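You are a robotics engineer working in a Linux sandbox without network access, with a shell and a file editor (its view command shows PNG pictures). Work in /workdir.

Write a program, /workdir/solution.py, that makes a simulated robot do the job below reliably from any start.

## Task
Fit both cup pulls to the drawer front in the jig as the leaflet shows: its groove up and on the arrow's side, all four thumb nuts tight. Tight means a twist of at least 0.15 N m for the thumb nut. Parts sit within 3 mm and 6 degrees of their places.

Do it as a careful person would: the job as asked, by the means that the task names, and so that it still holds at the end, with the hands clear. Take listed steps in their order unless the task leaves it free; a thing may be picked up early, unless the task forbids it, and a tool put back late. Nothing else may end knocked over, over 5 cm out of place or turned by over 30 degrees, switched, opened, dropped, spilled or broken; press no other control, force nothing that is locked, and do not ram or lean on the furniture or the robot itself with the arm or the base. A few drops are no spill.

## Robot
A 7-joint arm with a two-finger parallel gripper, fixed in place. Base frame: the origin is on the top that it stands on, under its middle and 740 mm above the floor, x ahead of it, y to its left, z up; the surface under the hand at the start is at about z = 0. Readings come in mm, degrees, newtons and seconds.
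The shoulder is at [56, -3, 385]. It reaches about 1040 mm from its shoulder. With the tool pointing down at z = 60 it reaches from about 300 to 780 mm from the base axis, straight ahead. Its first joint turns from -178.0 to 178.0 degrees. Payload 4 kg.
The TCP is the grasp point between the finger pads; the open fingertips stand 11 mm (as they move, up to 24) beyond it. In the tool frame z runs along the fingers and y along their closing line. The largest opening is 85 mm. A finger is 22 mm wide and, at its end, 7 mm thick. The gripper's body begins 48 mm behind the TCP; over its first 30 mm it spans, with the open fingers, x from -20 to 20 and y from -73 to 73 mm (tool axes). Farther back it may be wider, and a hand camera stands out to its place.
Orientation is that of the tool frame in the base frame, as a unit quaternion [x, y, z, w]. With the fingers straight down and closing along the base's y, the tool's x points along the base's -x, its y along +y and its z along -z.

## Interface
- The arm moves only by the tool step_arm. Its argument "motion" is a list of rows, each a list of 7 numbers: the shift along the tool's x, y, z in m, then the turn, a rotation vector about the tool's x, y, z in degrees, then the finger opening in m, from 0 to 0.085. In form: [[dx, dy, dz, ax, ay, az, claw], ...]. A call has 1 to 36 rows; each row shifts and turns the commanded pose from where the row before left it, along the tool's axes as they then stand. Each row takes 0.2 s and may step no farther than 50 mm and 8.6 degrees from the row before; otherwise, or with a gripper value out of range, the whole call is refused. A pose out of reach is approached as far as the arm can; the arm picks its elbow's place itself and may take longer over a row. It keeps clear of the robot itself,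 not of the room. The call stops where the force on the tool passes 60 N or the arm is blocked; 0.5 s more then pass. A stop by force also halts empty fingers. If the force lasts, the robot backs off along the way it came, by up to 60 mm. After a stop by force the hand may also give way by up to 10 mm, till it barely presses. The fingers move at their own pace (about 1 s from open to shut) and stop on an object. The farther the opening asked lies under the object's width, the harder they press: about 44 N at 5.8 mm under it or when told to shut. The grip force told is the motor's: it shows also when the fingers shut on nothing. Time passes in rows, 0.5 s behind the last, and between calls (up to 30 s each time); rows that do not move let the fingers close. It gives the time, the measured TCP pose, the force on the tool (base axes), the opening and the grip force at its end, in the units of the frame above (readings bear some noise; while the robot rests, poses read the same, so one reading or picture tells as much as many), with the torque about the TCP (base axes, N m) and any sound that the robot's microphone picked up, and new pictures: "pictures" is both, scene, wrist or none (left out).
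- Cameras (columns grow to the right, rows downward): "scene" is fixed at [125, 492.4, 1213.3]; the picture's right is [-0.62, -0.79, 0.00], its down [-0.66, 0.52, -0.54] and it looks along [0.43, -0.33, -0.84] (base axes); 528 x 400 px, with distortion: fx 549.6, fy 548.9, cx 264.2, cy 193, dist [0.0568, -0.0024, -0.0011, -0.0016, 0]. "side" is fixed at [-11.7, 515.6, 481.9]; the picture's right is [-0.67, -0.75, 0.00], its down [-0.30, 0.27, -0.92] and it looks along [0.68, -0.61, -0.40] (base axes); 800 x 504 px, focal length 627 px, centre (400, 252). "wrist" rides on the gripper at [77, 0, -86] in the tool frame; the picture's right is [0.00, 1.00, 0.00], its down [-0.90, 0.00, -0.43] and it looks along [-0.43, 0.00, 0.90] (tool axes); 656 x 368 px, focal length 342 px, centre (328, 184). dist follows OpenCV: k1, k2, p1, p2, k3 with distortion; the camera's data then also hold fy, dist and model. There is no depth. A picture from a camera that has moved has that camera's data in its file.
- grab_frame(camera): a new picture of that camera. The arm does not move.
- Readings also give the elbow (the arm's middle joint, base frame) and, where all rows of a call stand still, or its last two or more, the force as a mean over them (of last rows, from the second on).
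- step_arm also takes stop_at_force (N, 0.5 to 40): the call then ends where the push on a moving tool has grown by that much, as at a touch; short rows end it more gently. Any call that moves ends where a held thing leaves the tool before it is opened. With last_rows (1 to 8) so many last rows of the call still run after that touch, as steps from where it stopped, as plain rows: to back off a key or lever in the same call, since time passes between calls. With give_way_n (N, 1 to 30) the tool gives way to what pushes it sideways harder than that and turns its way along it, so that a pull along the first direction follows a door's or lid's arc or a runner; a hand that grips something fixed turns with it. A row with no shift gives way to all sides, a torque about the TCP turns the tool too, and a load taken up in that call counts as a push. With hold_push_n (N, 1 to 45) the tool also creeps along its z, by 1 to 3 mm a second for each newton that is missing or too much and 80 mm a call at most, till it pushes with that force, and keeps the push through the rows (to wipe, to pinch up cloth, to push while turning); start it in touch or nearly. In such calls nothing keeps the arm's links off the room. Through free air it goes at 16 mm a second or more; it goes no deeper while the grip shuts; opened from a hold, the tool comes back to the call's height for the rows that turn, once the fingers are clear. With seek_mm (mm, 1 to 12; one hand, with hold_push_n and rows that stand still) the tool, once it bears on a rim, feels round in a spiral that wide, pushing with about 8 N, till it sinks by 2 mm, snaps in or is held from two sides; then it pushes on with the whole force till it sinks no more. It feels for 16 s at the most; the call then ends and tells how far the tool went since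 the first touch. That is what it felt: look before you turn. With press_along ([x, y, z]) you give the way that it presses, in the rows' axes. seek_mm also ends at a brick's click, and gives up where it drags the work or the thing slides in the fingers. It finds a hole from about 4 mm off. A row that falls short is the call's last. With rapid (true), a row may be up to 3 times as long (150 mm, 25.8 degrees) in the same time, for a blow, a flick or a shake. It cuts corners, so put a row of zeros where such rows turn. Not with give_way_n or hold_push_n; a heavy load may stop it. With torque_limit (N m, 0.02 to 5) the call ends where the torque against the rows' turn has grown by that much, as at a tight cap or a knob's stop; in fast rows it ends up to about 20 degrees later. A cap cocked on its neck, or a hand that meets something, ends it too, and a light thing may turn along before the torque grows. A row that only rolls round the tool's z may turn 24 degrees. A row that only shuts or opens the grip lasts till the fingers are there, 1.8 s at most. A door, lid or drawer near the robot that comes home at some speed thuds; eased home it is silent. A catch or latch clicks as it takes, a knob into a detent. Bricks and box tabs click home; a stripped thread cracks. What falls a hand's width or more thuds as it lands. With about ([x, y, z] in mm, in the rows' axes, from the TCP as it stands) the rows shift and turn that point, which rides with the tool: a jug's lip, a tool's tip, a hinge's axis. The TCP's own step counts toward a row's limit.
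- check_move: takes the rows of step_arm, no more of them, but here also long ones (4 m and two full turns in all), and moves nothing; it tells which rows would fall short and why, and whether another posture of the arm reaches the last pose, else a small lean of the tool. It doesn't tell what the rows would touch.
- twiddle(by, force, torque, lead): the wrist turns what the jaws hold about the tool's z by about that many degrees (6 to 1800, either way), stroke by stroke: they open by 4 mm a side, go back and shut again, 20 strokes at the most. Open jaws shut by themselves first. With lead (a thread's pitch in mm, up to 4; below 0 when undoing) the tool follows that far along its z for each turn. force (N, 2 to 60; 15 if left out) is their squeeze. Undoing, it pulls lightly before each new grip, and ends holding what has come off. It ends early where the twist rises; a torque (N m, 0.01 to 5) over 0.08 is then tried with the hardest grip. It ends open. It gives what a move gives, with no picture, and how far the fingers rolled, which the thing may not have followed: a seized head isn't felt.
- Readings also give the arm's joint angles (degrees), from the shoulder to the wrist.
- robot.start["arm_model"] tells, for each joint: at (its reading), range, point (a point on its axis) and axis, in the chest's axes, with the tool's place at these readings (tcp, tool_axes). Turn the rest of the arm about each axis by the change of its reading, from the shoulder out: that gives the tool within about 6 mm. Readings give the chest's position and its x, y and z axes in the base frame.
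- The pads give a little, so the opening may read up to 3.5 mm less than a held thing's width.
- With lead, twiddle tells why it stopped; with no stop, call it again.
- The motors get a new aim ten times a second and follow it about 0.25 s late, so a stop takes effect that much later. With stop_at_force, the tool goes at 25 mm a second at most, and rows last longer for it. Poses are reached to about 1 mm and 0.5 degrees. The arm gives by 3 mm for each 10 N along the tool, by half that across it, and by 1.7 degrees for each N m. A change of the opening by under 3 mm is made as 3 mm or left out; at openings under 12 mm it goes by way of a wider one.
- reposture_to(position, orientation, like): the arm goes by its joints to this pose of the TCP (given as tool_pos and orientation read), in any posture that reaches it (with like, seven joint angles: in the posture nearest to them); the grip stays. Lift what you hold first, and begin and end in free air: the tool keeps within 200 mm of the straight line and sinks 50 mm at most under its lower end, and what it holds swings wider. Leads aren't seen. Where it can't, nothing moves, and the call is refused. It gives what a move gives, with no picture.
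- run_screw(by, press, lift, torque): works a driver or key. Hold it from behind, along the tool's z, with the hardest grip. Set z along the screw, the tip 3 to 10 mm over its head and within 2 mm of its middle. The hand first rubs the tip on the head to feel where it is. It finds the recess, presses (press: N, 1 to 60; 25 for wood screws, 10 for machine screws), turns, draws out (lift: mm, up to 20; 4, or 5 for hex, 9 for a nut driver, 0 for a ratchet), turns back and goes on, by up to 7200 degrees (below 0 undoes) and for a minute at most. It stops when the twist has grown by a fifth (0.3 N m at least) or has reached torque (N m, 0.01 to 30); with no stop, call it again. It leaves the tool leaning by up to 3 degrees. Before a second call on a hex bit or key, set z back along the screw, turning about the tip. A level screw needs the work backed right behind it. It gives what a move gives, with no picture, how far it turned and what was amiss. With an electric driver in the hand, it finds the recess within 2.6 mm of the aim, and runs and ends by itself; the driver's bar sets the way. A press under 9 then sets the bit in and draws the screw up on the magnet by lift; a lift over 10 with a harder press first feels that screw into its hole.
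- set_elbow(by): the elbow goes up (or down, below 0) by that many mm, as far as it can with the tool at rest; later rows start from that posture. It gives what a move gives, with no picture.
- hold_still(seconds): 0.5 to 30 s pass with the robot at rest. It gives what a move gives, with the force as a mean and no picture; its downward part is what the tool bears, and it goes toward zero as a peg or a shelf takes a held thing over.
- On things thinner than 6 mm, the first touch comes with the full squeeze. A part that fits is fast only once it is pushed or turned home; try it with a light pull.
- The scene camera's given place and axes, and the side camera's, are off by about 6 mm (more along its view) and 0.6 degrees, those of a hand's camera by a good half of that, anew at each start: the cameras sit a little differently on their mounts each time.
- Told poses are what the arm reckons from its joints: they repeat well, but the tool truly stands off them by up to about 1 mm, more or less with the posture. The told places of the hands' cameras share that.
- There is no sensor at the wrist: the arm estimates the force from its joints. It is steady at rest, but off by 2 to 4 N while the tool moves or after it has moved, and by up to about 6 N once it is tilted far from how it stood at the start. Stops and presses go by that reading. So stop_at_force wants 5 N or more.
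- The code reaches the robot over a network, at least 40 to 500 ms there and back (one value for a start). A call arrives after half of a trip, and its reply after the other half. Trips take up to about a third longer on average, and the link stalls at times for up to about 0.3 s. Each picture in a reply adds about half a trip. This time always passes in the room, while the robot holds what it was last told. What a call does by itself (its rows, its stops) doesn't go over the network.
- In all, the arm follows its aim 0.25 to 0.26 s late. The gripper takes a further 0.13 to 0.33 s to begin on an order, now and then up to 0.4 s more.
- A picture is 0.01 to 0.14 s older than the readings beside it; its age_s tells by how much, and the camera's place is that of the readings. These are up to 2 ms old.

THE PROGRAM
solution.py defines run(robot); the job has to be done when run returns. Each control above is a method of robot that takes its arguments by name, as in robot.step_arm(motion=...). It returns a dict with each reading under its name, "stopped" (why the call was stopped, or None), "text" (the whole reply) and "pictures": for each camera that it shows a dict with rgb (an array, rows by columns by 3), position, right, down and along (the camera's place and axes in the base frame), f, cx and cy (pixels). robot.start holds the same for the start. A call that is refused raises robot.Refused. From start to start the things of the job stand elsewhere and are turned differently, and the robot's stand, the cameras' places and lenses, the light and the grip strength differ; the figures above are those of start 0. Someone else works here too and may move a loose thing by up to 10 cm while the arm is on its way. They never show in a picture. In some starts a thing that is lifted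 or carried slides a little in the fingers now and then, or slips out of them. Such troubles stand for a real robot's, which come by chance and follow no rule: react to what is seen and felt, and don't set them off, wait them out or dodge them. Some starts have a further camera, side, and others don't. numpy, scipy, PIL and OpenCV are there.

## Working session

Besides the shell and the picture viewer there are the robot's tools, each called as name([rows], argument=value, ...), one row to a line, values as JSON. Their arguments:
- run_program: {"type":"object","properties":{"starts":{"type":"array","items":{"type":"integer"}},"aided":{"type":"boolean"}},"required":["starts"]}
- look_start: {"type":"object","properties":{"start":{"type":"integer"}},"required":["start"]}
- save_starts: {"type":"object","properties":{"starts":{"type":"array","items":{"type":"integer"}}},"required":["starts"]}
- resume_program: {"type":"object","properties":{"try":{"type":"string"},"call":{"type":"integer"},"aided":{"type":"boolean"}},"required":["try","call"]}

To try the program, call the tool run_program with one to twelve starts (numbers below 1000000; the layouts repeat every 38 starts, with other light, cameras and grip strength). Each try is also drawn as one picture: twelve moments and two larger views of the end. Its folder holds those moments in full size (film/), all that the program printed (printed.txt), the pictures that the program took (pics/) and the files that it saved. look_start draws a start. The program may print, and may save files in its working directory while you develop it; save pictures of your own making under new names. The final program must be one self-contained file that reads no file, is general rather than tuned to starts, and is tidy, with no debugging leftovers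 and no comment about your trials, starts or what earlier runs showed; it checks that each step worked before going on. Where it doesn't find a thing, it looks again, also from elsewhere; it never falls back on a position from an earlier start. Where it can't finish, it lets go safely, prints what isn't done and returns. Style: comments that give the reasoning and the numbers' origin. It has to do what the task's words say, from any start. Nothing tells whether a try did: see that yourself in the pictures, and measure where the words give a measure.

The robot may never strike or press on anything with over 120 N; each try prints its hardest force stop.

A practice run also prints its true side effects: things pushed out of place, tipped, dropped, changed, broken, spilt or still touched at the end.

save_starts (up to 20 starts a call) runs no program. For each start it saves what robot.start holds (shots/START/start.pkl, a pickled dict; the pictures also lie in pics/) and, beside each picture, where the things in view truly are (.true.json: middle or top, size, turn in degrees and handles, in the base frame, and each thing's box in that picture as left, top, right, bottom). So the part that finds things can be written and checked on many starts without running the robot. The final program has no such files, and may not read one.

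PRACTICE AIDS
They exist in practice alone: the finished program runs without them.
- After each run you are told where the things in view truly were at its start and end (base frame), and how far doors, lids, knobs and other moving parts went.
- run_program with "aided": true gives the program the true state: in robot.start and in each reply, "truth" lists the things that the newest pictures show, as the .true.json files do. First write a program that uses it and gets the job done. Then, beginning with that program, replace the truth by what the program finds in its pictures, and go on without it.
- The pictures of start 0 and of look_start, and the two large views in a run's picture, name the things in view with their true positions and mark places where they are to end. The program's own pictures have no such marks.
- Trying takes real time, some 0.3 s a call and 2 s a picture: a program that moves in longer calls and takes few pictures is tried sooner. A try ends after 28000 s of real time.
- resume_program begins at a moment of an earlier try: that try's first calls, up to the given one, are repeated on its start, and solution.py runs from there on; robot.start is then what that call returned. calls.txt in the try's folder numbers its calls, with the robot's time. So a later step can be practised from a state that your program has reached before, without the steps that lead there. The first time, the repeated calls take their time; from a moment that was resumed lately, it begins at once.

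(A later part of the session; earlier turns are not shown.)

View /workdir/runs/050_start133/film.png

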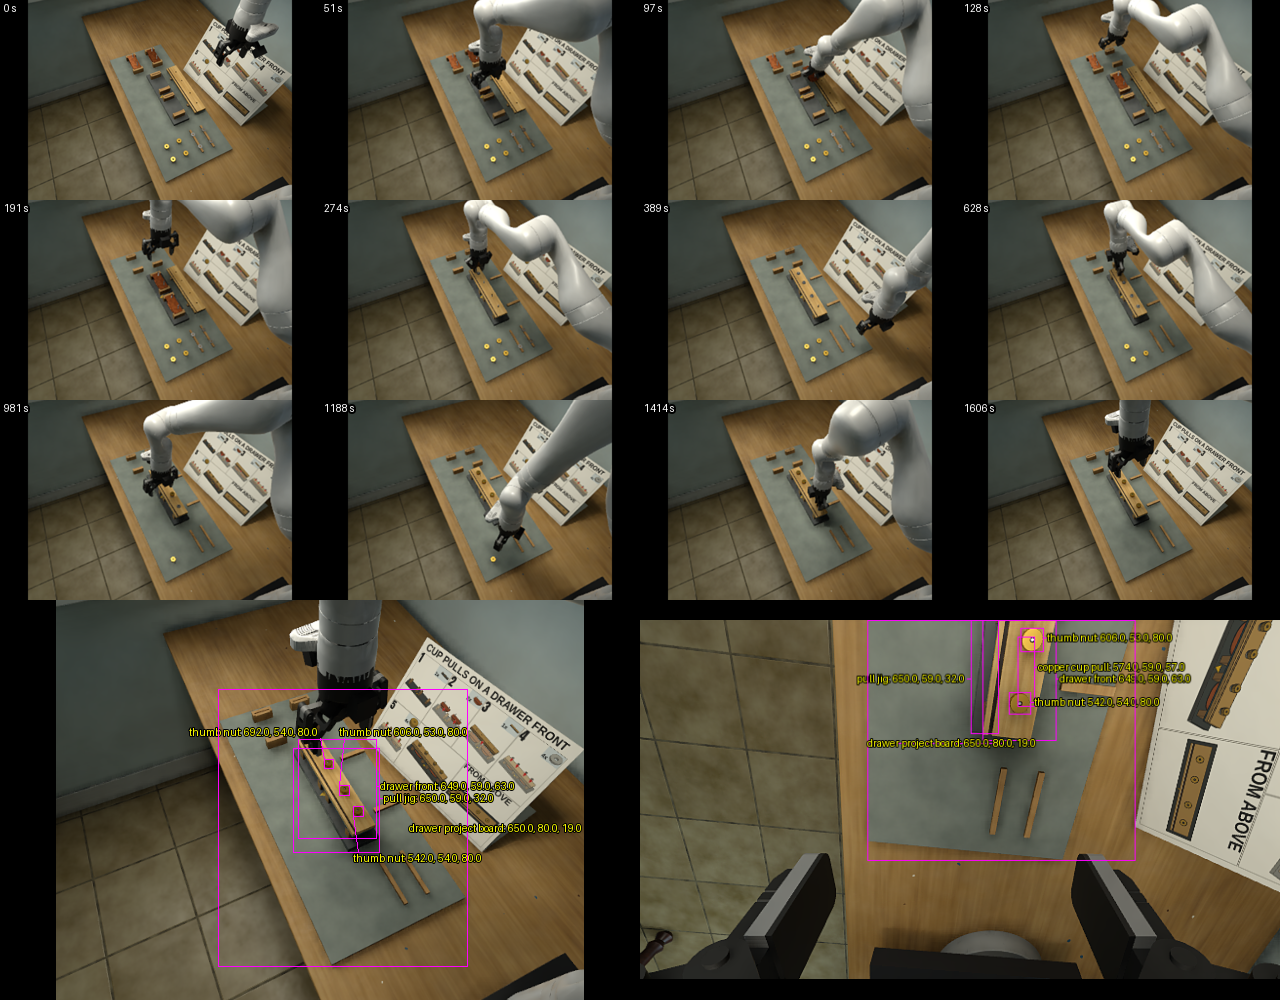

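run_program(starts=[130,136,137,138,139,140,141,142,143,144,145,152])

```text
start 130: the simulator could not run this start; take another

start 136: the program ran to its end; ended at 1587 s after 302 calls; force stops 0; side effects: none; picture: runs/051_start136/film.png
truly, at the start (base frame, mm): drawer front middle [650.0, -143.0, 27.0], turned -180.0 degrees; copper cup pull middle [915.0, -90.0, 41.0], turned -180.0 degrees; copper cup pull middle [915.0, 25.0, 41.0], turned -180.0 degrees; thick washer middle [415.0, -110.0, 19.0], turned -180.0 degrees; thick washer middle [355.0, -110.0, 19.0], turned -180.0 degrees; thick washer middle [415.0, -55.0, 19.0], turned -180.0 degrees; thick washer middle [355.0, -55.0, 19.0], turned -180.0 degrees; thumb nut middle [415.0, 15.0, 16.0], turned 180.0 degrees; thumb nut middle [355.0, 15.0, 16.0], turned 180.0 degrees; thumb nut middle [415.0, 75.0, 16.0], turned 180.0 degrees; thumb nut middle [355.0, 75.0, 16.0], turned 180.0 degrees; drawer leaflet middle [664.0, -362.0, 133.0], turned -176.0 degrees
truly, at the end (base frame, mm): drawer front middle [650.0, -40.0, 63.0], turned -180.0 degrees; copper cup pull middle [724.0, -40.0, 57.0], turned -180.0 degrees; copper cup pull middle [574.0, -40.0, 57.0], turned 180.0 degrees; thick washer middle [692.0, -46.0, 72.0], turned 179.0 degrees; thick washer middle [543.0, -47.0, 72.0], turned 180.0 degrees; thick washer middle [757.0, -45.0, 72.0], turned -180.0 degrees; thick washer middle [607.0, -47.0, 72.0], turned -151.0 degrees; thumb nut middle [542.0, -46.0, 80.0], turned 145.0 degrees; thumb nut middle [606.0, -46.0, 80.0], turned 146.0 degrees; thumb nut middle [756.0, -45.0, 80.0], turned 135.0 degrees; thumb nut middle [692.0, -46.0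, 80.0], turned 135.0 degrees; pull jig middle [650.0, -40.0, 32.0], turned 180.0 degrees; drawer project board middle [650.0, -20.0, 19.0], turned 180.0 degrees
Done.

start 137: the program ran to its end; ended at 1527 s after 309 calls; force stops 0; side effects: none; picture: runs/051_start137/film.png
truly, at the start (base frame, mm): drawer front middle [650.0, -193.0, 27.0], turned -180.0 degrees; copper cup pull middle [915.0, -140.0, 41.0], turned -180.0 degrees; copper cup pull middle [915.0, -25.0, 41.0], turned -180.0 degrees; thick washer middle [415.0, -160.0, 19.0], turned -180.0 degrees; thick washer middle [355.0, -160.0, 19.0], turned -180.0 degrees; thick washer middle [415.0, -105.0, 19.0], turned -180.0 degrees; thick washer middle [355.0, -105.0, 19.0], turned -180.0 degrees; thumb nut middle [415.0, -35.0, 16.0], turned 180.0 degrees; thumb nut middle [355.0, -35.0, 16.0], turned 180.0 degrees; thumb nut middle [428.0, 37.0, 16.0], turned 158.0 degrees; thumb nut middle [355.0, 25.0, 16.0], turned 180.0 degrees; pull jig middle [650.0, -90.0, 32.0], turned -180.0 degrees; drawer project board middle [650.0, -70.0, 19.0], turned -180.0 degrees
truly, at the end (base frame, mm): drawer front middle [651.0, -91.0, 63.0], turned -180.0 degrees; copper cup pull middle [725.0, -90.0, 57.0], turned 180.0 degrees; copper cup pull middle [575.0, -90.0, 57.0], turned 180.0 degrees; thick washer middle [693.0, -96.0, 72.0], turned -178.0 degrees; thick washer middle [543.0, -97.0, 72.0], turned 178.0 degrees; thick washer middle [757.0, -96.0, 72.0], turned -180.0 degrees; thick washer middle [607.0, -97.0, 72.0], turned 176.0 degrees; thumb nut middle [757.0, -96.0, 80.0], turned 148.0 degrees; thumb nut middle [607.0, -96.0, 80.0], turned 152.0 degrees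; thumb nut middle [693.0, -96.0, 80.0], turned 129.0 degrees; thumb nut middle [543.0, -96.0, 80.0], turned 150.0 degrees; pull jig middle [650.0, -90.0, 32.0], turned 180.0 degrees; drawer project board middle [650.0, -70.0, 19.0], turned 180.0 degrees
Done.

start 138: the program ran to its end; ended at 1626 s after 319 calls; force stops 0; side effects: none; picture: runs/051_start138/film.png
truly, at the start (base frame, mm): drawer front middle [650.0, -193.0, 27.0], turned -180.0 degrees; copper cup pull middle [915.0, -140.0, 41.0], turned -180.0 degrees; copper cup pull middle [915.0, -25.0, 41.0], turned -180.0 degrees; thick washer middle [415.0, -160.0, 19.0], turned -180.0 degrees; thick washer middle [355.0, -160.0, 19.0], turned -180.0 degrees; thick washer middle [415.0, -105.0, 19.0], turned -180.0 degrees; thick washer middle [355.0, -105.0, 19.0], turned -180.0 degrees; thumb nut middle [411.0, -20.0, 16.0], turned 5.0 degrees; thumb nut middle [355.0, -35.0, 16.0], turned 180.0 degrees; thumb nut middle [415.0, 25.0, 16.0], turned 180.0 degrees; thumb nut middle [337.0, 9.0, 16.0], turned -75.0 degrees
truly, at the end (base frame, mm): drawer front middle [651.0, -91.0, 63.0], turned 180.0 degrees; copper cup pull middle [724.0, -90.0, 57.0], turned 180.0 degrees; copper cup pull middle [574.0, -90.0, 57.0], turned 180.0 degrees; thick washer middle [693.0, -96.0, 72.0], turned -170.0 degrees; thick washer middle [543.0, -96.0, 72.0], turned 168.0 degrees; thick washer middle [757.0, -97.0, 72.0], turned 180.0 degrees; thick washer middle [607.0, -96.0, 72.0], turned 164.0 degrees; thumb nut middle [542.0, -95.0, 80.0], turned -23.0 degrees; thumb nut middle [692.0, -96.0, 80.0], turned 153.0 degrees; thumb nut middle [756.0, -97.0, 80.0], turned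 154.0 degrees; thumb nut middle [606.0, -96.0, 80.0], turned -112.0 degrees; pull jig middle [650.0, -90.0, 32.0], turned 180.0 degrees; drawer project board middle [650.0, -70.0, 19.0], turned 180.0 degrees
Setback: a move fell short (stopped in row 13: the held thing left the tool; the commanded pose is now the measured one).
Setback: a move fell short (stopped in row 3: the held thing left the tool; the commanded pose is now the measured one).
Done.

start 139: the program ran to its end; ended at 1492 s after 313 calls; force stops 0; side effects: none; picture: runs/051_start139/film.png
truly, at the start (base frame, mm): drawer front middle [650.0, -93.0, 27.0], turned -180.0 degrees; copper cup pull middle [915.0, -40.0, 41.0], turned -180.0 degrees; copper cup pull middle [915.0, 75.0, 41.0], turned -180.0 degrees; thick washer middle [415.0, -60.0, 19.0], turned -180.0 degrees; thick washer middle [355.0, -60.0, 19.0], turned -180.0 degrees; thick washer middle [415.0, -5.0, 19.0], turned -180.0 degrees; thick washer middle [355.0, -5.0, 19.0], turned -180.0 degrees; thumb nut middle [415.0, 65.0, 16.0], turned 180.0 degrees; thumb nut middle [355.0, 65.0, 16.0], turned 180.0 degrees; thumb nut middle [415.0, 125.0, 16.0], turned 180.0 degrees; thumb nut middle [368.0, 127.0, 16.0], turned -83.0 degrees
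truly, at the end (base frame, mm): drawer front middle [650.0, 10.0, 63.0], turned 179.0 degrees; copper cup pull middle [724.0, 10.0, 57.0], turned 179.0 degrees; copper cup pull middle [574.0, 11.0, 57.0], turned 180.0 degrees; thick washer middle [692.0, 4.0, 72.0], turned -179.0 degrees; thick washer middle [542.0, 5.0, 72.0], turned -178.0 degrees; thick washer middle [756.0, 3.0, 72.0], turned -159.0 degrees; thick washer middle [606.0, 4.0, 72.0], turned -141.0 degrees; thumb nut middle [756.0, 3.0, 80.0], turned 140.0 degrees; thumb nut middle [606.0, 4.0, 80.0], turned 142.0 degrees; thumb nut middle [692.0, 4.0, 80.0], turned 139.0 degrees; thumb nut middle [542.0, 5.0, 80.0], turned -133.0 degrees; pull jig middle [650.0, 10.0, 32.0], turned 180.0 degrees; drawer project board middle [650.0, 30.0, 19.0], turned 180.0 degrees
Done.

start 140: the program ran to its end; ended at 1588 s after 303 calls; force stops 0; side effects: none; picture: runs/051_start140/film.png
truly, at the start (base frame, mm): drawer front middle [650.0, -143.0, 27.0], turned -180.0 degrees; copper cup pull middle [915.0, -90.0, 41.0], turned -180.0 degrees; copper cup pull middle [915.0, 25.0, 41.0], turned -180.0 degrees; thick washer middle [415.0, -110.0, 19.0], turned -180.0 degrees; thick washer middle [355.0, -110.0, 19.0], turned -180.0 degrees; thick washer middle [415.0, -55.0, 19.0], turned -180.0 degrees; thick washer middle [355.0, -55.0, 19.0], turned -180.0 degrees; thumb nut middle [415.0, 15.0, 16.0], turned 180.0 degrees; thumb nut middle [355.0, 15.0, 16.0], turned 180.0 degrees; thumb nut middle [415.0, 75.0, 16.0], turned 180.0 degrees; thumb nut middle [355.0, 75.0, 16.0], turned 180.0 degrees; pull jig middle [650.0, -40.0, 32.0], turned -180.0 degrees;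 drawer project board middle [650.0, -20.0, 19.0], turned -180.0 degrees
truly, at the end (base frame, mm): drawer front middle [651.0, -41.0, 63.0], turned 180.0 degrees; copper cup pull middle [725.0, -40.0, 57.0], turned 180.0 degrees; copper cup pull middle [575.0, -40.0, 57.0], turned 179.0 degrees; thick washer middle [693.0, -47.0, 72.0], turned -179.0 degrees; thick washer middle [543.0, -46.0, 72.0], turned -176.0 degrees; thick washer middle [757.0, -47.0, 72.0], turned 180.0 degrees; thick washer middle [608.0, -47.0, 72.0], turned 178.0 degrees; thumb nut middle [757.0, -47.0, 80.0], turned 150.0 degrees; thumb nut middle [543.0, -46.0, 80.0], turned 150.0 degrees; thumb nut middle [693.0, -46.0, 80.0], turned 136.0 degrees; thumb nut middle [607.0, -47.0, 80.0], turned 132.0 degrees; pull jig middle [650.0, -40.0, 32.0], turned -180.0 degrees; drawer project board middle [650.0, -20.0, 19.0], turned 180.0 degrees
Done.

start 141: the program ran to its end; ended at 1513 s after 289 calls; force stops 0; side effects: none; picture: runs/051_start141/film.png
truly, at the start (base frame, mm): drawer front middle [600.0, -193.0, 27.0], turned -180.0 degrees; copper cup pull middle [865.0, -140.0, 41.0], turned -180.0 degrees; copper cup pull middle [865.0, -25.0, 41.0], turned -180.0 degrees; thick washer middle [365.0, -160.0, 19.0], turned -180.0 degrees; thick washer middle [305.0, -160.0, 19.0], turned -180.0 degrees; thick washer middle [365.0, -105.0, 19.0], turned -180.0 degrees; thick washer middle [305.0, -105.0, 19.0], turned -180.0 degrees; thumb nut middle [365.0, -35.0, 16.0], turned 180.0 degrees; thumb nut middle [305.0, -35.0, 16.0], turned 180.0 degrees; thumb nut middle [365.0, 25.0, 16.0], turned 180.0 degrees; thumb nut middle [305.0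, 25.0, 16.0], turned 180.0 degrees; drawer leaflet middle [596.0, -402.0, 133.0], turned -177.0 degrees
truly, at the end (base frame, mm): drawer front middle [601.0, -91.0, 63.0], turned -180.0 degrees; copper cup pull middle [675.0, -90.0, 57.0], turned 180.0 degrees; copper cup pull middle [525.0, -90.0, 57.0], turned 180.0 degrees; thick washer middle [643.0, -96.0, 72.0], turned -171.0 degrees; thick washer middle [493.0, -97.0, 72.0], turned -171.0 degrees; thick washer middle [707.0, -96.0, 72.0], turned -179.0 degrees; thick washer middle [557.0, -97.0, 72.0], turned -170.0 degrees; thumb nut middle [493.0, -96.0, 80.0], turned 134.0 degrees; thumb nut middle [643.0, -96.0, 80.0], turned 148.0 degrees; thumb nut middle [707.0, -96.0, 80.0], turned 136.0 degrees; thumb nut middle [557.0, -96.0, 80.0], turned 135.0 degrees; pull jig middle [600.0, -90.0, 32.0], turned 180.0 degrees; drawer project board middle [600.0, -70.0, 19.0], turned 180.0 degrees
Done.

start 142: the program ran to its end; ended at 1495 s after 306 calls; force stops 0; side effects: none; picture: runs/051_start142/film.png
truly, at the start (base frame, mm): drawer front middle [600.0, -143.0, 27.0], turned -180.0 degrees; copper cup pull middle [865.0, -90.0, 41.0], turned -180.0 degrees; copper cup pull middle [865.0, 25.0, 41.0], turned -180.0 degrees; thick washer middle [365.0, -110.0, 19.0], turned -180.0 degrees; thick washer middle [305.0, -110.0, 19.0], turned -180.0 degrees; thick washer middle [365.0, -55.0, 19.0], turned -180.0 degrees; thick washer middle [305.0, -55.0, 19.0], turned -180.0 degrees; thumb nut middle [373.0, 9.0, 16.0], turned -94.0 degrees; thumb nut middle [305.0, 15.0, 16.0], turned 180.0 degrees; thumb nut middle [380.0, 80.0, 16.0], turned -92.0 degrees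; thumb nut middle [305.0, 75.0, 16.0], turned 180.0 degrees
truly, at the end (base frame, mm): drawer front middle [600.0, -41.0, 63.0], turned 180.0 degrees; copper cup pull middle [674.0, -41.0, 57.0], turned 180.0 degrees; copper cup pull middle [524.0, -40.0, 57.0], turned 179.0 degrees; thick washer middle [642.0, -47.0, 72.0], turned -179.0 degrees; thick washer middle [493.0, -46.0, 72.0], turned -177.0 degrees; thick washer middle [707.0, -47.0, 72.0], turned -179.0 degrees; thick washer middle [557.0, -47.0, 72.0], turned -178.0 degrees; thumb nut middle [492.0, -46.0, 80.0], turned -120.0 degrees; thumb nut middle [556.0, -46.0, 80.0], turned 151.0 degrees; thumb nut middle [706.0, -47.0, 80.0], turned -129.0 degrees; thumb nut middle [642.0, -47.0, 80.0], turned 146.0 degrees; pull jig middle [600.0, -40.0, 32.0], turned 180.0 degrees; drawer project board middle [600.0, -20.0, 19.0], turned 180.0 degrees
Done.

start 143: the program ran to its end; ended at 1552 s after 311 calls; force stops 0; side effects: none; picture: runs/051_start143/film.png
truly, at the start (base frame, mm): drawer front middle [600.0, -143.0, 27.0], turned -180.0 degrees; copper cup pull middle [865.0, -90.0, 41.0], turned -180.0 degrees; copper cup pull middle [865.0, 25.0, 41.0], turned -180.0 degrees; thick washer middle [365.0, -110.0, 19.0], turned -180.0 degrees; thick washer middle [305.0, -110.0, 19.0], turned -180.0 degrees; thick washer middle [365.0, -55.0, 19.0], turned -180.0 degrees; thick washer middle [305.0, -55.0, 19.0], turned -180.0 degrees; thumb nut middle [365.0, 15.0, 16.0], turned 180.0 degrees; thumb nut middle [305.0, 15.0, 16.0], turned 180.0 degrees; thumb nut middle [365.0, 75.0, 16.0], turned 180.0 degrees; thumb nut middle [313.0, 59.0, 16.0],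 turned 148.0 degrees; drawer leaflet middle [631.0, -346.0, 133.0], turned 179.0 degrees
truly, at the end (base frame, mm): drawer front middle [601.0, -40.0, 63.0], turned -179.0 degrees; copper cup pull middle [675.0, -40.0, 57.0], turned -180.0 degrees; copper cup pull middle [525.0, -40.0, 57.0], turned 180.0 degrees; thick washer middle [643.0, -45.0, 72.0], turned -179.0 degrees; thick washer middle [493.0, -46.0, 72.0], turned 174.0 degrees; thick washer middle [707.0, -45.0, 72.0], turned -180.0 degrees; thick washer middle [557.0, -46.0, 72.0], turned -179.0 degrees; thumb nut middle [707.0, -46.0, 80.0], turned 141.0 degrees; thumb nut middle [493.0, -46.0, 80.0], turned 134.0 degrees; thumb nut middle [643.0, -46.0, 80.0], turned 128.0 degrees; thumb nut middle [557.0, -46.0, 80.0], turned 114.0 degrees; pull jig middle [600.0, -40.0, 32.0], turned 180.0 degrees; drawer project board middle [600.0, -20.0, 19.0], turned 180.0 degrees
Done.

start 144: the program ran to its end; ended at 1638 s after 310 calls; force stops 0; side effects: none; picture: runs/051_start144/film.png
truly, at the start (base frame, mm): drawer front middle [650.0, -143.0, 27.0], turned -180.0 degrees; copper cup pull middle [915.0, -90.0, 41.0], turned -180.0 degrees; copper cup pull middle [915.0, 25.0, 41.0], turned -180.0 degrees; thick washer middle [415.0, -110.0, 19.0], turned -180.0 degrees; thick washer middle [355.0, -110.0, 19.0], turned -180.0 degrees; thick washer middle [415.0, -55.0, 19.0], turned -180.0 degrees; thick washer middle [355.0, -55.0, 19.0], turned -180.0 degrees; thumb nut middle [415.0, 15.0, 16.0], turned 180.0 degrees; thumb nut middle [355.0, 15.0, 16.0], turned 180.0 degrees; thumb nut middle [406.0, 57.0, 16.0], turned -160.0 degrees; thumb nut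 middle [355.0, 75.0, 16.0], turned 180.0 degrees; drawer leaflet middle [588.0, -337.0, 133.0], turned -178.0 degrees
truly, at the end (base frame, mm): drawer front middle [651.0, -40.0, 63.0], turned 180.0 degrees; copper cup pull middle [725.0, -40.0, 57.0], turned 179.0 degrees; copper cup pull middle [575.0, -39.0, 57.0], turned 180.0 degrees; thick washer middle [693.0, -46.0, 72.0], turned -156.0 degrees; thick washer middle [543.0, -45.0, 72.0], turned 177.0 degrees; thick washer middle [757.0, -47.0, 72.0], turned -160.0 degrees; thick washer middle [607.0, -46.0, 72.0], turned -158.0 degrees; thumb nut middle [757.0, -46.0, 80.0], turned -158.0 degrees; thumb nut middle [607.0, -45.0, 80.0], turned 149.0 degrees; thumb nut middle [693.0, -46.0, 80.0], turned 170.0 degrees; thumb nut middle [543.0, -45.0, 80.0], turned 140.0 degrees; pull jig middle [650.0, -40.0, 32.0], turned 180.0 degrees; drawer project board middle [650.0, -20.0, 19.0], turned 180.0 degrees
Setback: a move fell short (stopped in row 6: the held thing left the tool; the commanded pose is now the measured one).
Done.

start 145: the program ran to its end; ended at 1530 s after 287 calls; force stops 0; side effects: none; picture: runs/051_start145/film.png
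truly, at the start (base frame, mm): drawer front middle [650.0, -143.0, 27.0], turned 180.0 degrees; copper cup pull middle [915.0, -90.0, 41.0], turned 180.0 degrees; copper cup pull middle [900.0, 2.0, 32.0], turned 103.0 degrees; thick washer middle [415.0, -110.0, 19.0], turned 180.0 degrees; thick washer middle [355.0, -110.0, 19.0], turned 180.0 degrees; thick washer middle [415.0, -55.0, 19.0], turned 180.0 degrees; thick washer middle [355.0, -55.0, 19.0], turned 180.0 degrees; thumb nut middle [415.0, 15.0, 16.0], turned 180.0 degrees; thumb nut middle [355.0, 15.0, 16.0], turned 180.0 degrees; thumb nut middle [415.0, 75.0, 16.0], turned 180.0 degrees; thumb nut middle [351.0, 63.0, 16.0], turned 103.0 degrees; pull jig middle [650.0, -40.0, 32.0], turned -180.0 degrees
truly, at the end (base frame, mm): drawer front middle [650.0, -40.0, 63.0], turned -180.0 degrees; copper cup pull middle [724.0, -40.0, 57.0], turned 180.0 degrees; copper cup pull middle [575.0, -40.0, 57.0], turned 179.0 degrees; thick washer middle [692.0, -47.0, 72.0], turned -173.0 degrees; thick washer middle [543.0, -46.0, 72.0], turned 173.0 degrees; thick washer middle [756.0, -45.0, 72.0], turned -175.0 degrees; thick washer middle [607.0, -47.0, 72.0], turned 179.0 degrees; thumb nut middle [756.0, -46.0, 80.0], turned 144.0 degrees; thumb nut middle [607.0, -46.0, 80.0], turned 144.0 degrees; thumb nut middle [692.0, -46.0, 80.0], turned 135.0 degrees; thumb nut middle [543.0, -46.0, 80.0], turned 51.0 degrees; pull jig middle [650.0, -40.0, 32.0], turned 180.0 degrees; drawer project board middle [650.0, -20.0, 19.0], turned 180.0 degrees
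Done.

start 152: the program ran to its end; ended at 1558 s after 310 calls; force stops 0; side effects: none; picture: runs/051_start152/film.png
truly, at the start (base frame, mm): drawer front middle [650.0, -143.0, 27.0], turned 180.0 degrees; copper cup pull middle [944.0, -77.0, 30.0], turned -102.0 degrees; copper cup pull middle [915.0, 25.0, 41.0], turned 180.0 degrees; thick washer middle [415.0, -110.0, 19.0], turned 180.0 degrees; thick washer middle [355.0, -110.0, 19.0], turned 180.0 degrees; thick washer middle [415.0, -55.0, 19.0], turned 180.0 degrees; thick washer middle [355.0, -55.0, 19.0], turned 180.0 degrees; thumb nut middle [415.0, 15.0, 16.0], turned 180.0 degrees; thumb nut middle [355.0, 15.0, 16.0], turned 180.0 degrees; thumb nut middle [415.0, 75.0, 16.0], turned 180.0 degrees; thumb nut middle [355.0, 75.0, 16.0], turned 180.0 degrees
truly, at the end (base frame, mm): drawer front middle [651.0, -41.0, 63.0], turned 180.0 degrees; copper cup pull middle [575.0, -39.0, 57.0], turned 180.0 degrees; copper cup pull middle [725.0, -40.0, 57.0], turned 179.0 degrees; thick washer middle [693.0, -46.0, 72.0], turned -179.0 degrees; thick washer middle [543.0, -46.0, 72.0], turned -161.0 degrees; thick washer middle [757.0, -46.0, 72.0], turned -179.0 degrees; thick washer middle [607.0, -46.0, 72.0], turned 180.0 degrees; thumb nut middle [543.0, -45.0, 80.0], turned 157.0 degrees; thumb nut middle [693.0, -46.0, 80.0], turned 158.0 degrees; thumb nut middle [757.0, -47.0, 80.0], turned 144.0 degrees; thumb nut middle [607.0, -46.0, 80.0], turned 144.0 degrees; pull jig middle [650.0, -40.0, 32.0], turned 180.0 degrees; drawer project board middle [650.0, -20.0, 19.0], turned 180.0 degrees
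Done.
```

run_program(starts=[146,147,148,149])

```text
start 146: the program ran to its end; ended at 1471 s after 305 calls; force stops 0; side effects: none; picture: runs/052_start146/film.png
truly, at the start (base frame, mm): drawer front middle [600.0, -143.0, 27.0], turned -180.0 degrees; copper cup pull middle [865.0, -90.0, 41.0], turned -180.0 degrees; copper cup pull middle [865.0, 25.0, 41.0], turned -180.0 degrees; thick washer middle [365.0, -110.0, 19.0], turned -180.0 degrees; thick washer middle [305.0, -110.0, 19.0], turned -180.0 degrees; thick washer middle [365.0, -55.0, 19.0], turned -180.0 degrees; thick washer middle [305.0, -55.0, 19.0], turned -180.0 degrees; thumb nut middle [365.0, 15.0, 16.0], turned 180.0 degrees; thumb nut middle [305.0, 15.0, 16.0], turned 180.0 degrees; thumb nut middle [353.0, 65.0, 16.0], turned 100.0 degrees; thumb nut middle [305.0, 75.0, 16.0], turned 180.0 degrees; drawer leaflet middle [589.0, -365.0, 133.0], turned -180.0 degrees; pull jig middle [600.0, -40.0, 32.0], turned -180.0 degrees
truly, at the end (base frame, mm): drawer front middle [601.0, -41.0, 63.0], turned 180.0 degrees; copper cup pull middle [675.0, -40.0, 57.0], turned 179.0 degrees; copper cup pull middle [525.0, -40.0, 57.0], turned 179.0 degrees; thick washer middle [643.0, -46.0, 72.0], turned -179.0 degrees; thick washer middle [493.0, -46.0, 72.0], turned 178.0 degrees; thick washer middle [707.0, -47.0, 72.0], turned 180.0 degrees; thick washer middle [557.0, -46.0, 72.0], turned 179.0 degrees; thumb nut middle [706.0, -47.0, 80.0], turned 149.0 degrees; thumb nut middle [557.0, -46.0, 80.0], turned 155.0 degrees; thumb nut middle [642.0, -46.0, 80.0], turned 62.0 degrees; thumb nut middle [493.0, -45.0, 80.0], turned 141.0 degrees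; pull jig middle [600.0, -40.0, 32.0], turned 180.0 degrees; drawer project board middle [600.0, -20.0, 19.0], turned 180.0 degrees
Done.

start 147: the program ran to its end; ended at 1549 s after 309 calls; force stops 0; side effects: none; picture: runs/052_start147/film.png
truly, at the start (base frame, mm): drawer front middle [600.0, -143.0, 27.0], turned -180.0 degrees; copper cup pull middle [865.0, -90.0, 41.0], turned -180.0 degrees; copper cup pull middle [865.0, 25.0, 41.0], turned -180.0 degrees; thick washer middle [365.0, -110.0, 19.0], turned -180.0 degrees; thick washer middle [305.0, -110.0, 19.0], turned -180.0 degrees; thick washer middle [365.0, -55.0, 19.0], turned -180.0 degrees; thick washer middle [305.0, -55.0, 19.0], turned -180.0 degrees; thumb nut middle [365.0, 15.0, 16.0], turned 180.0 degrees; thumb nut middle [305.0, 15.0, 16.0], turned 180.0 degrees; thumb nut middle [365.0, 75.0, 16.0], turned 180.0 degrees; thumb nut middle [321.0, 93.0, 16.0], turned -119.0 degrees; drawer leaflet middle [517.0, -365.0, 133.0], turned -165.0 degrees; pull jig middle [600.0, -40.0, 32.0], turned -180.0 degrees; drawer project board middle [600.0, -20.0, 19.0], turned -180.0 degrees
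truly, at the end (base frame, mm): drawer front middle [600.0, -40.0, 63.0], turned 180.0 degrees; copper cup pull middle [674.0, -40.0, 57.0], turned 179.0 degrees; copper cup pull middle [525.0, -40.0, 57.0], turned 179.0 degrees; thick washer middle [643.0, -46.0, 72.0], turned -180.0 degrees; thick washer middle [493.0, -46.0, 72.0], turned -159.0 degrees; thick washer middle [707.0, -47.0, 72.0], turned -180.0 degrees; thick washer middle [557.0, -46.0, 72.0], turned -178.0 degrees; thumb nut middle [706.0, -47.0, 80.0], turned 161.0 degrees; thumb nut middle [557.0, -46.0, 80.0], turned 160.0 degrees; thumb nut middle [642.0, -46.0, 80.0], turned 144.0 degrees; thumb nut middle [493.0, -45.0, 80.0], turned -157.0 degrees; pull jig middle [600.0, -40.0, 32.0], turned 180.0 degrees; drawer project board middle [600.0, -20.0, 19.0], turned 180.0 degrees
Setback: a move fell short (stopped in row 1: the held thing left the tool; the commanded pose is now the measured one).
Done.

start 148: the program ran to its end; ended at 1540 s after 312 calls; force stops 0; side effects: none; picture: runs/052_start148/film.png
truly, at the start (base frame, mm): drawer front middle [600.0, -143.0, 27.0], turned -180.0 degrees; copper cup pull middle [865.0, -90.0, 41.0], turned -180.0 degrees; copper cup pull middle [865.0, 25.0, 41.0], turned -180.0 degrees; thick washer middle [365.0, -110.0, 19.0], turned -180.0 degrees; thick washer middle [305.0, -110.0, 19.0], turned -180.0 degrees; thick washer middle [365.0, -55.0, 19.0], turned -180.0 degrees; thick washer middle [305.0, -55.0, 19.0], turned -180.0 degrees; thumb nut middle [365.0, 15.0, 16.0], turned 180.0 degrees; thumb nut middle [305.0, 15.0, 16.0], turned 180.0 degrees; thumb nut middle [365.0, 75.0, 16.0], turned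 180.0 degrees; thumb nut middle [290.0, 90.0, 16.0], turned 59.0 degrees; drawer leaflet middle [603.0, -330.0, 133.0], turned 170.0 degrees
truly, at the end (base frame, mm): drawer front middle [601.0, -41.0, 63.0], turned -180.0 degrees; copper cup pull middle [675.0, -40.0, 57.0], turned 180.0 degrees; copper cup pull middle [525.0, -40.0, 57.0], turned 180.0 degrees; thick washer middle [643.0, -46.0, 72.0], turned -176.0 degrees; thick washer middle [494.0, -46.0, 72.0], turned -171.0 degrees; thick washer middle [707.0, -46.0, 72.0], turned 144.0 degrees; thick washer middle [558.0, -46.0, 72.0], turned -170.0 degrees; thumb nut middle [707.0, -46.0, 80.0], turned 140.0 degrees; thumb nut middle [557.0, -46.0, 80.0], turned 142.0 degrees; thumb nut middle [643.0, -45.0, 80.0], turned 134.0 degrees; thumb nut middle [493.0, -46.0, 80.0], turned -1.0 degrees; pull jig middle [600.0, -40.0, 32.0], turned 180.0 degrees; drawer project board middle [600.0, -20.0, 19.0], turned 180.0 degrees
Setback: a move fell short (stopped in row 7: the held thing left the tool; the commanded pose is now the measured one).
Done.

start 149: the program ran to its end; ended at 1581 s after 305 calls; force stops 0; side effects: none; picture: runs/052_start149/film.png
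truly, at the start (base frame, mm): drawer front middle [600.0, -93.0, 27.0], turned -180.0 degrees; copper cup pull middle [865.0, -40.0, 41.0], turned -180.0 degrees; copper cup pull middle [865.0, 75.0, 41.0], turned -180.0 degrees; thick washer middle [365.0, -60.0, 19.0], turned -180.0 degrees; thick washer middle [305.0, -60.0, 19.0], turned -180.0 degrees; thick washer middle [365.0, -5.0, 19.0], turned -180.0 degrees; thick washer middle [305.0, -5.0, 19.0], turned -180.0 degrees; thumb nut middle [376.0, 83.0, 16.0], turned -32.0 degrees; thumb nut middle [305.0, 65.0, 16.0], turned 180.0 degrees; thumb nut middle [359.0, 144.0, 16.0], turned -112.0 degrees; thumb nut middle [305.0, 125.0, 16.0], turned 180.0 degrees; drawer leaflet middle [707.0, -298.0, 133.0], turned 171.0 degrees
truly, at the end (base frame, mm): drawer front middle [600.0, 10.0, 63.0], turned -179.0 degrees; copper cup pull middle [674.0, 10.0, 57.0], turned 180.0 degrees; copper cup pull middle [524.0, 10.0, 57.0], turned -180.0 degrees; thick washer middle [642.0, 4.0, 72.0], turned -155.0 degrees; thick washer middle [492.0, 3.0, 72.0], turned 180.0 degrees; thick washer middle [707.0, 4.0, 72.0], turned -180.0 degrees; thick washer middle [556.0, 4.0, 72.0], turned -179.0 degrees; thumb nut middle [492.0, 4.0, 80.0], turned -85.0 degrees; thumb nut middle [642.0, 5.0, 80.0], turned 135.0 degrees; thumb nut middle [706.0, 4.0, 80.0], turned -169.0 degrees; thumb nut middle [556.0, 4.0, 80.0], turned 119.0 degrees; pull jig middle [600.0, 10.0, 32.0], turned 180.0 degrees; drawer project board middle [600.0, 30.0, 19.0], turned 180.0 degrees
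Done.
```

```bash
cd /workdir; md5sum solution.py dev/old/final_a.py; grep -c Setback runs/05[012]_*/printed.txt | grep -v ":0"
```

```text
272d86543cf4d8275e3123df5be59202  solution.py
272d86543cf4d8275e3123df5be59202  dev/old/final_a.py
runs/050_start124/printed.txt:1
runs/050_start133/printed.txt:1
runs/051_start138/printed.txt:2
runs/051_start144/printed.txt:1
runs/052_start147/printed.txt:1
runs/052_start148/printed.txt:1
```

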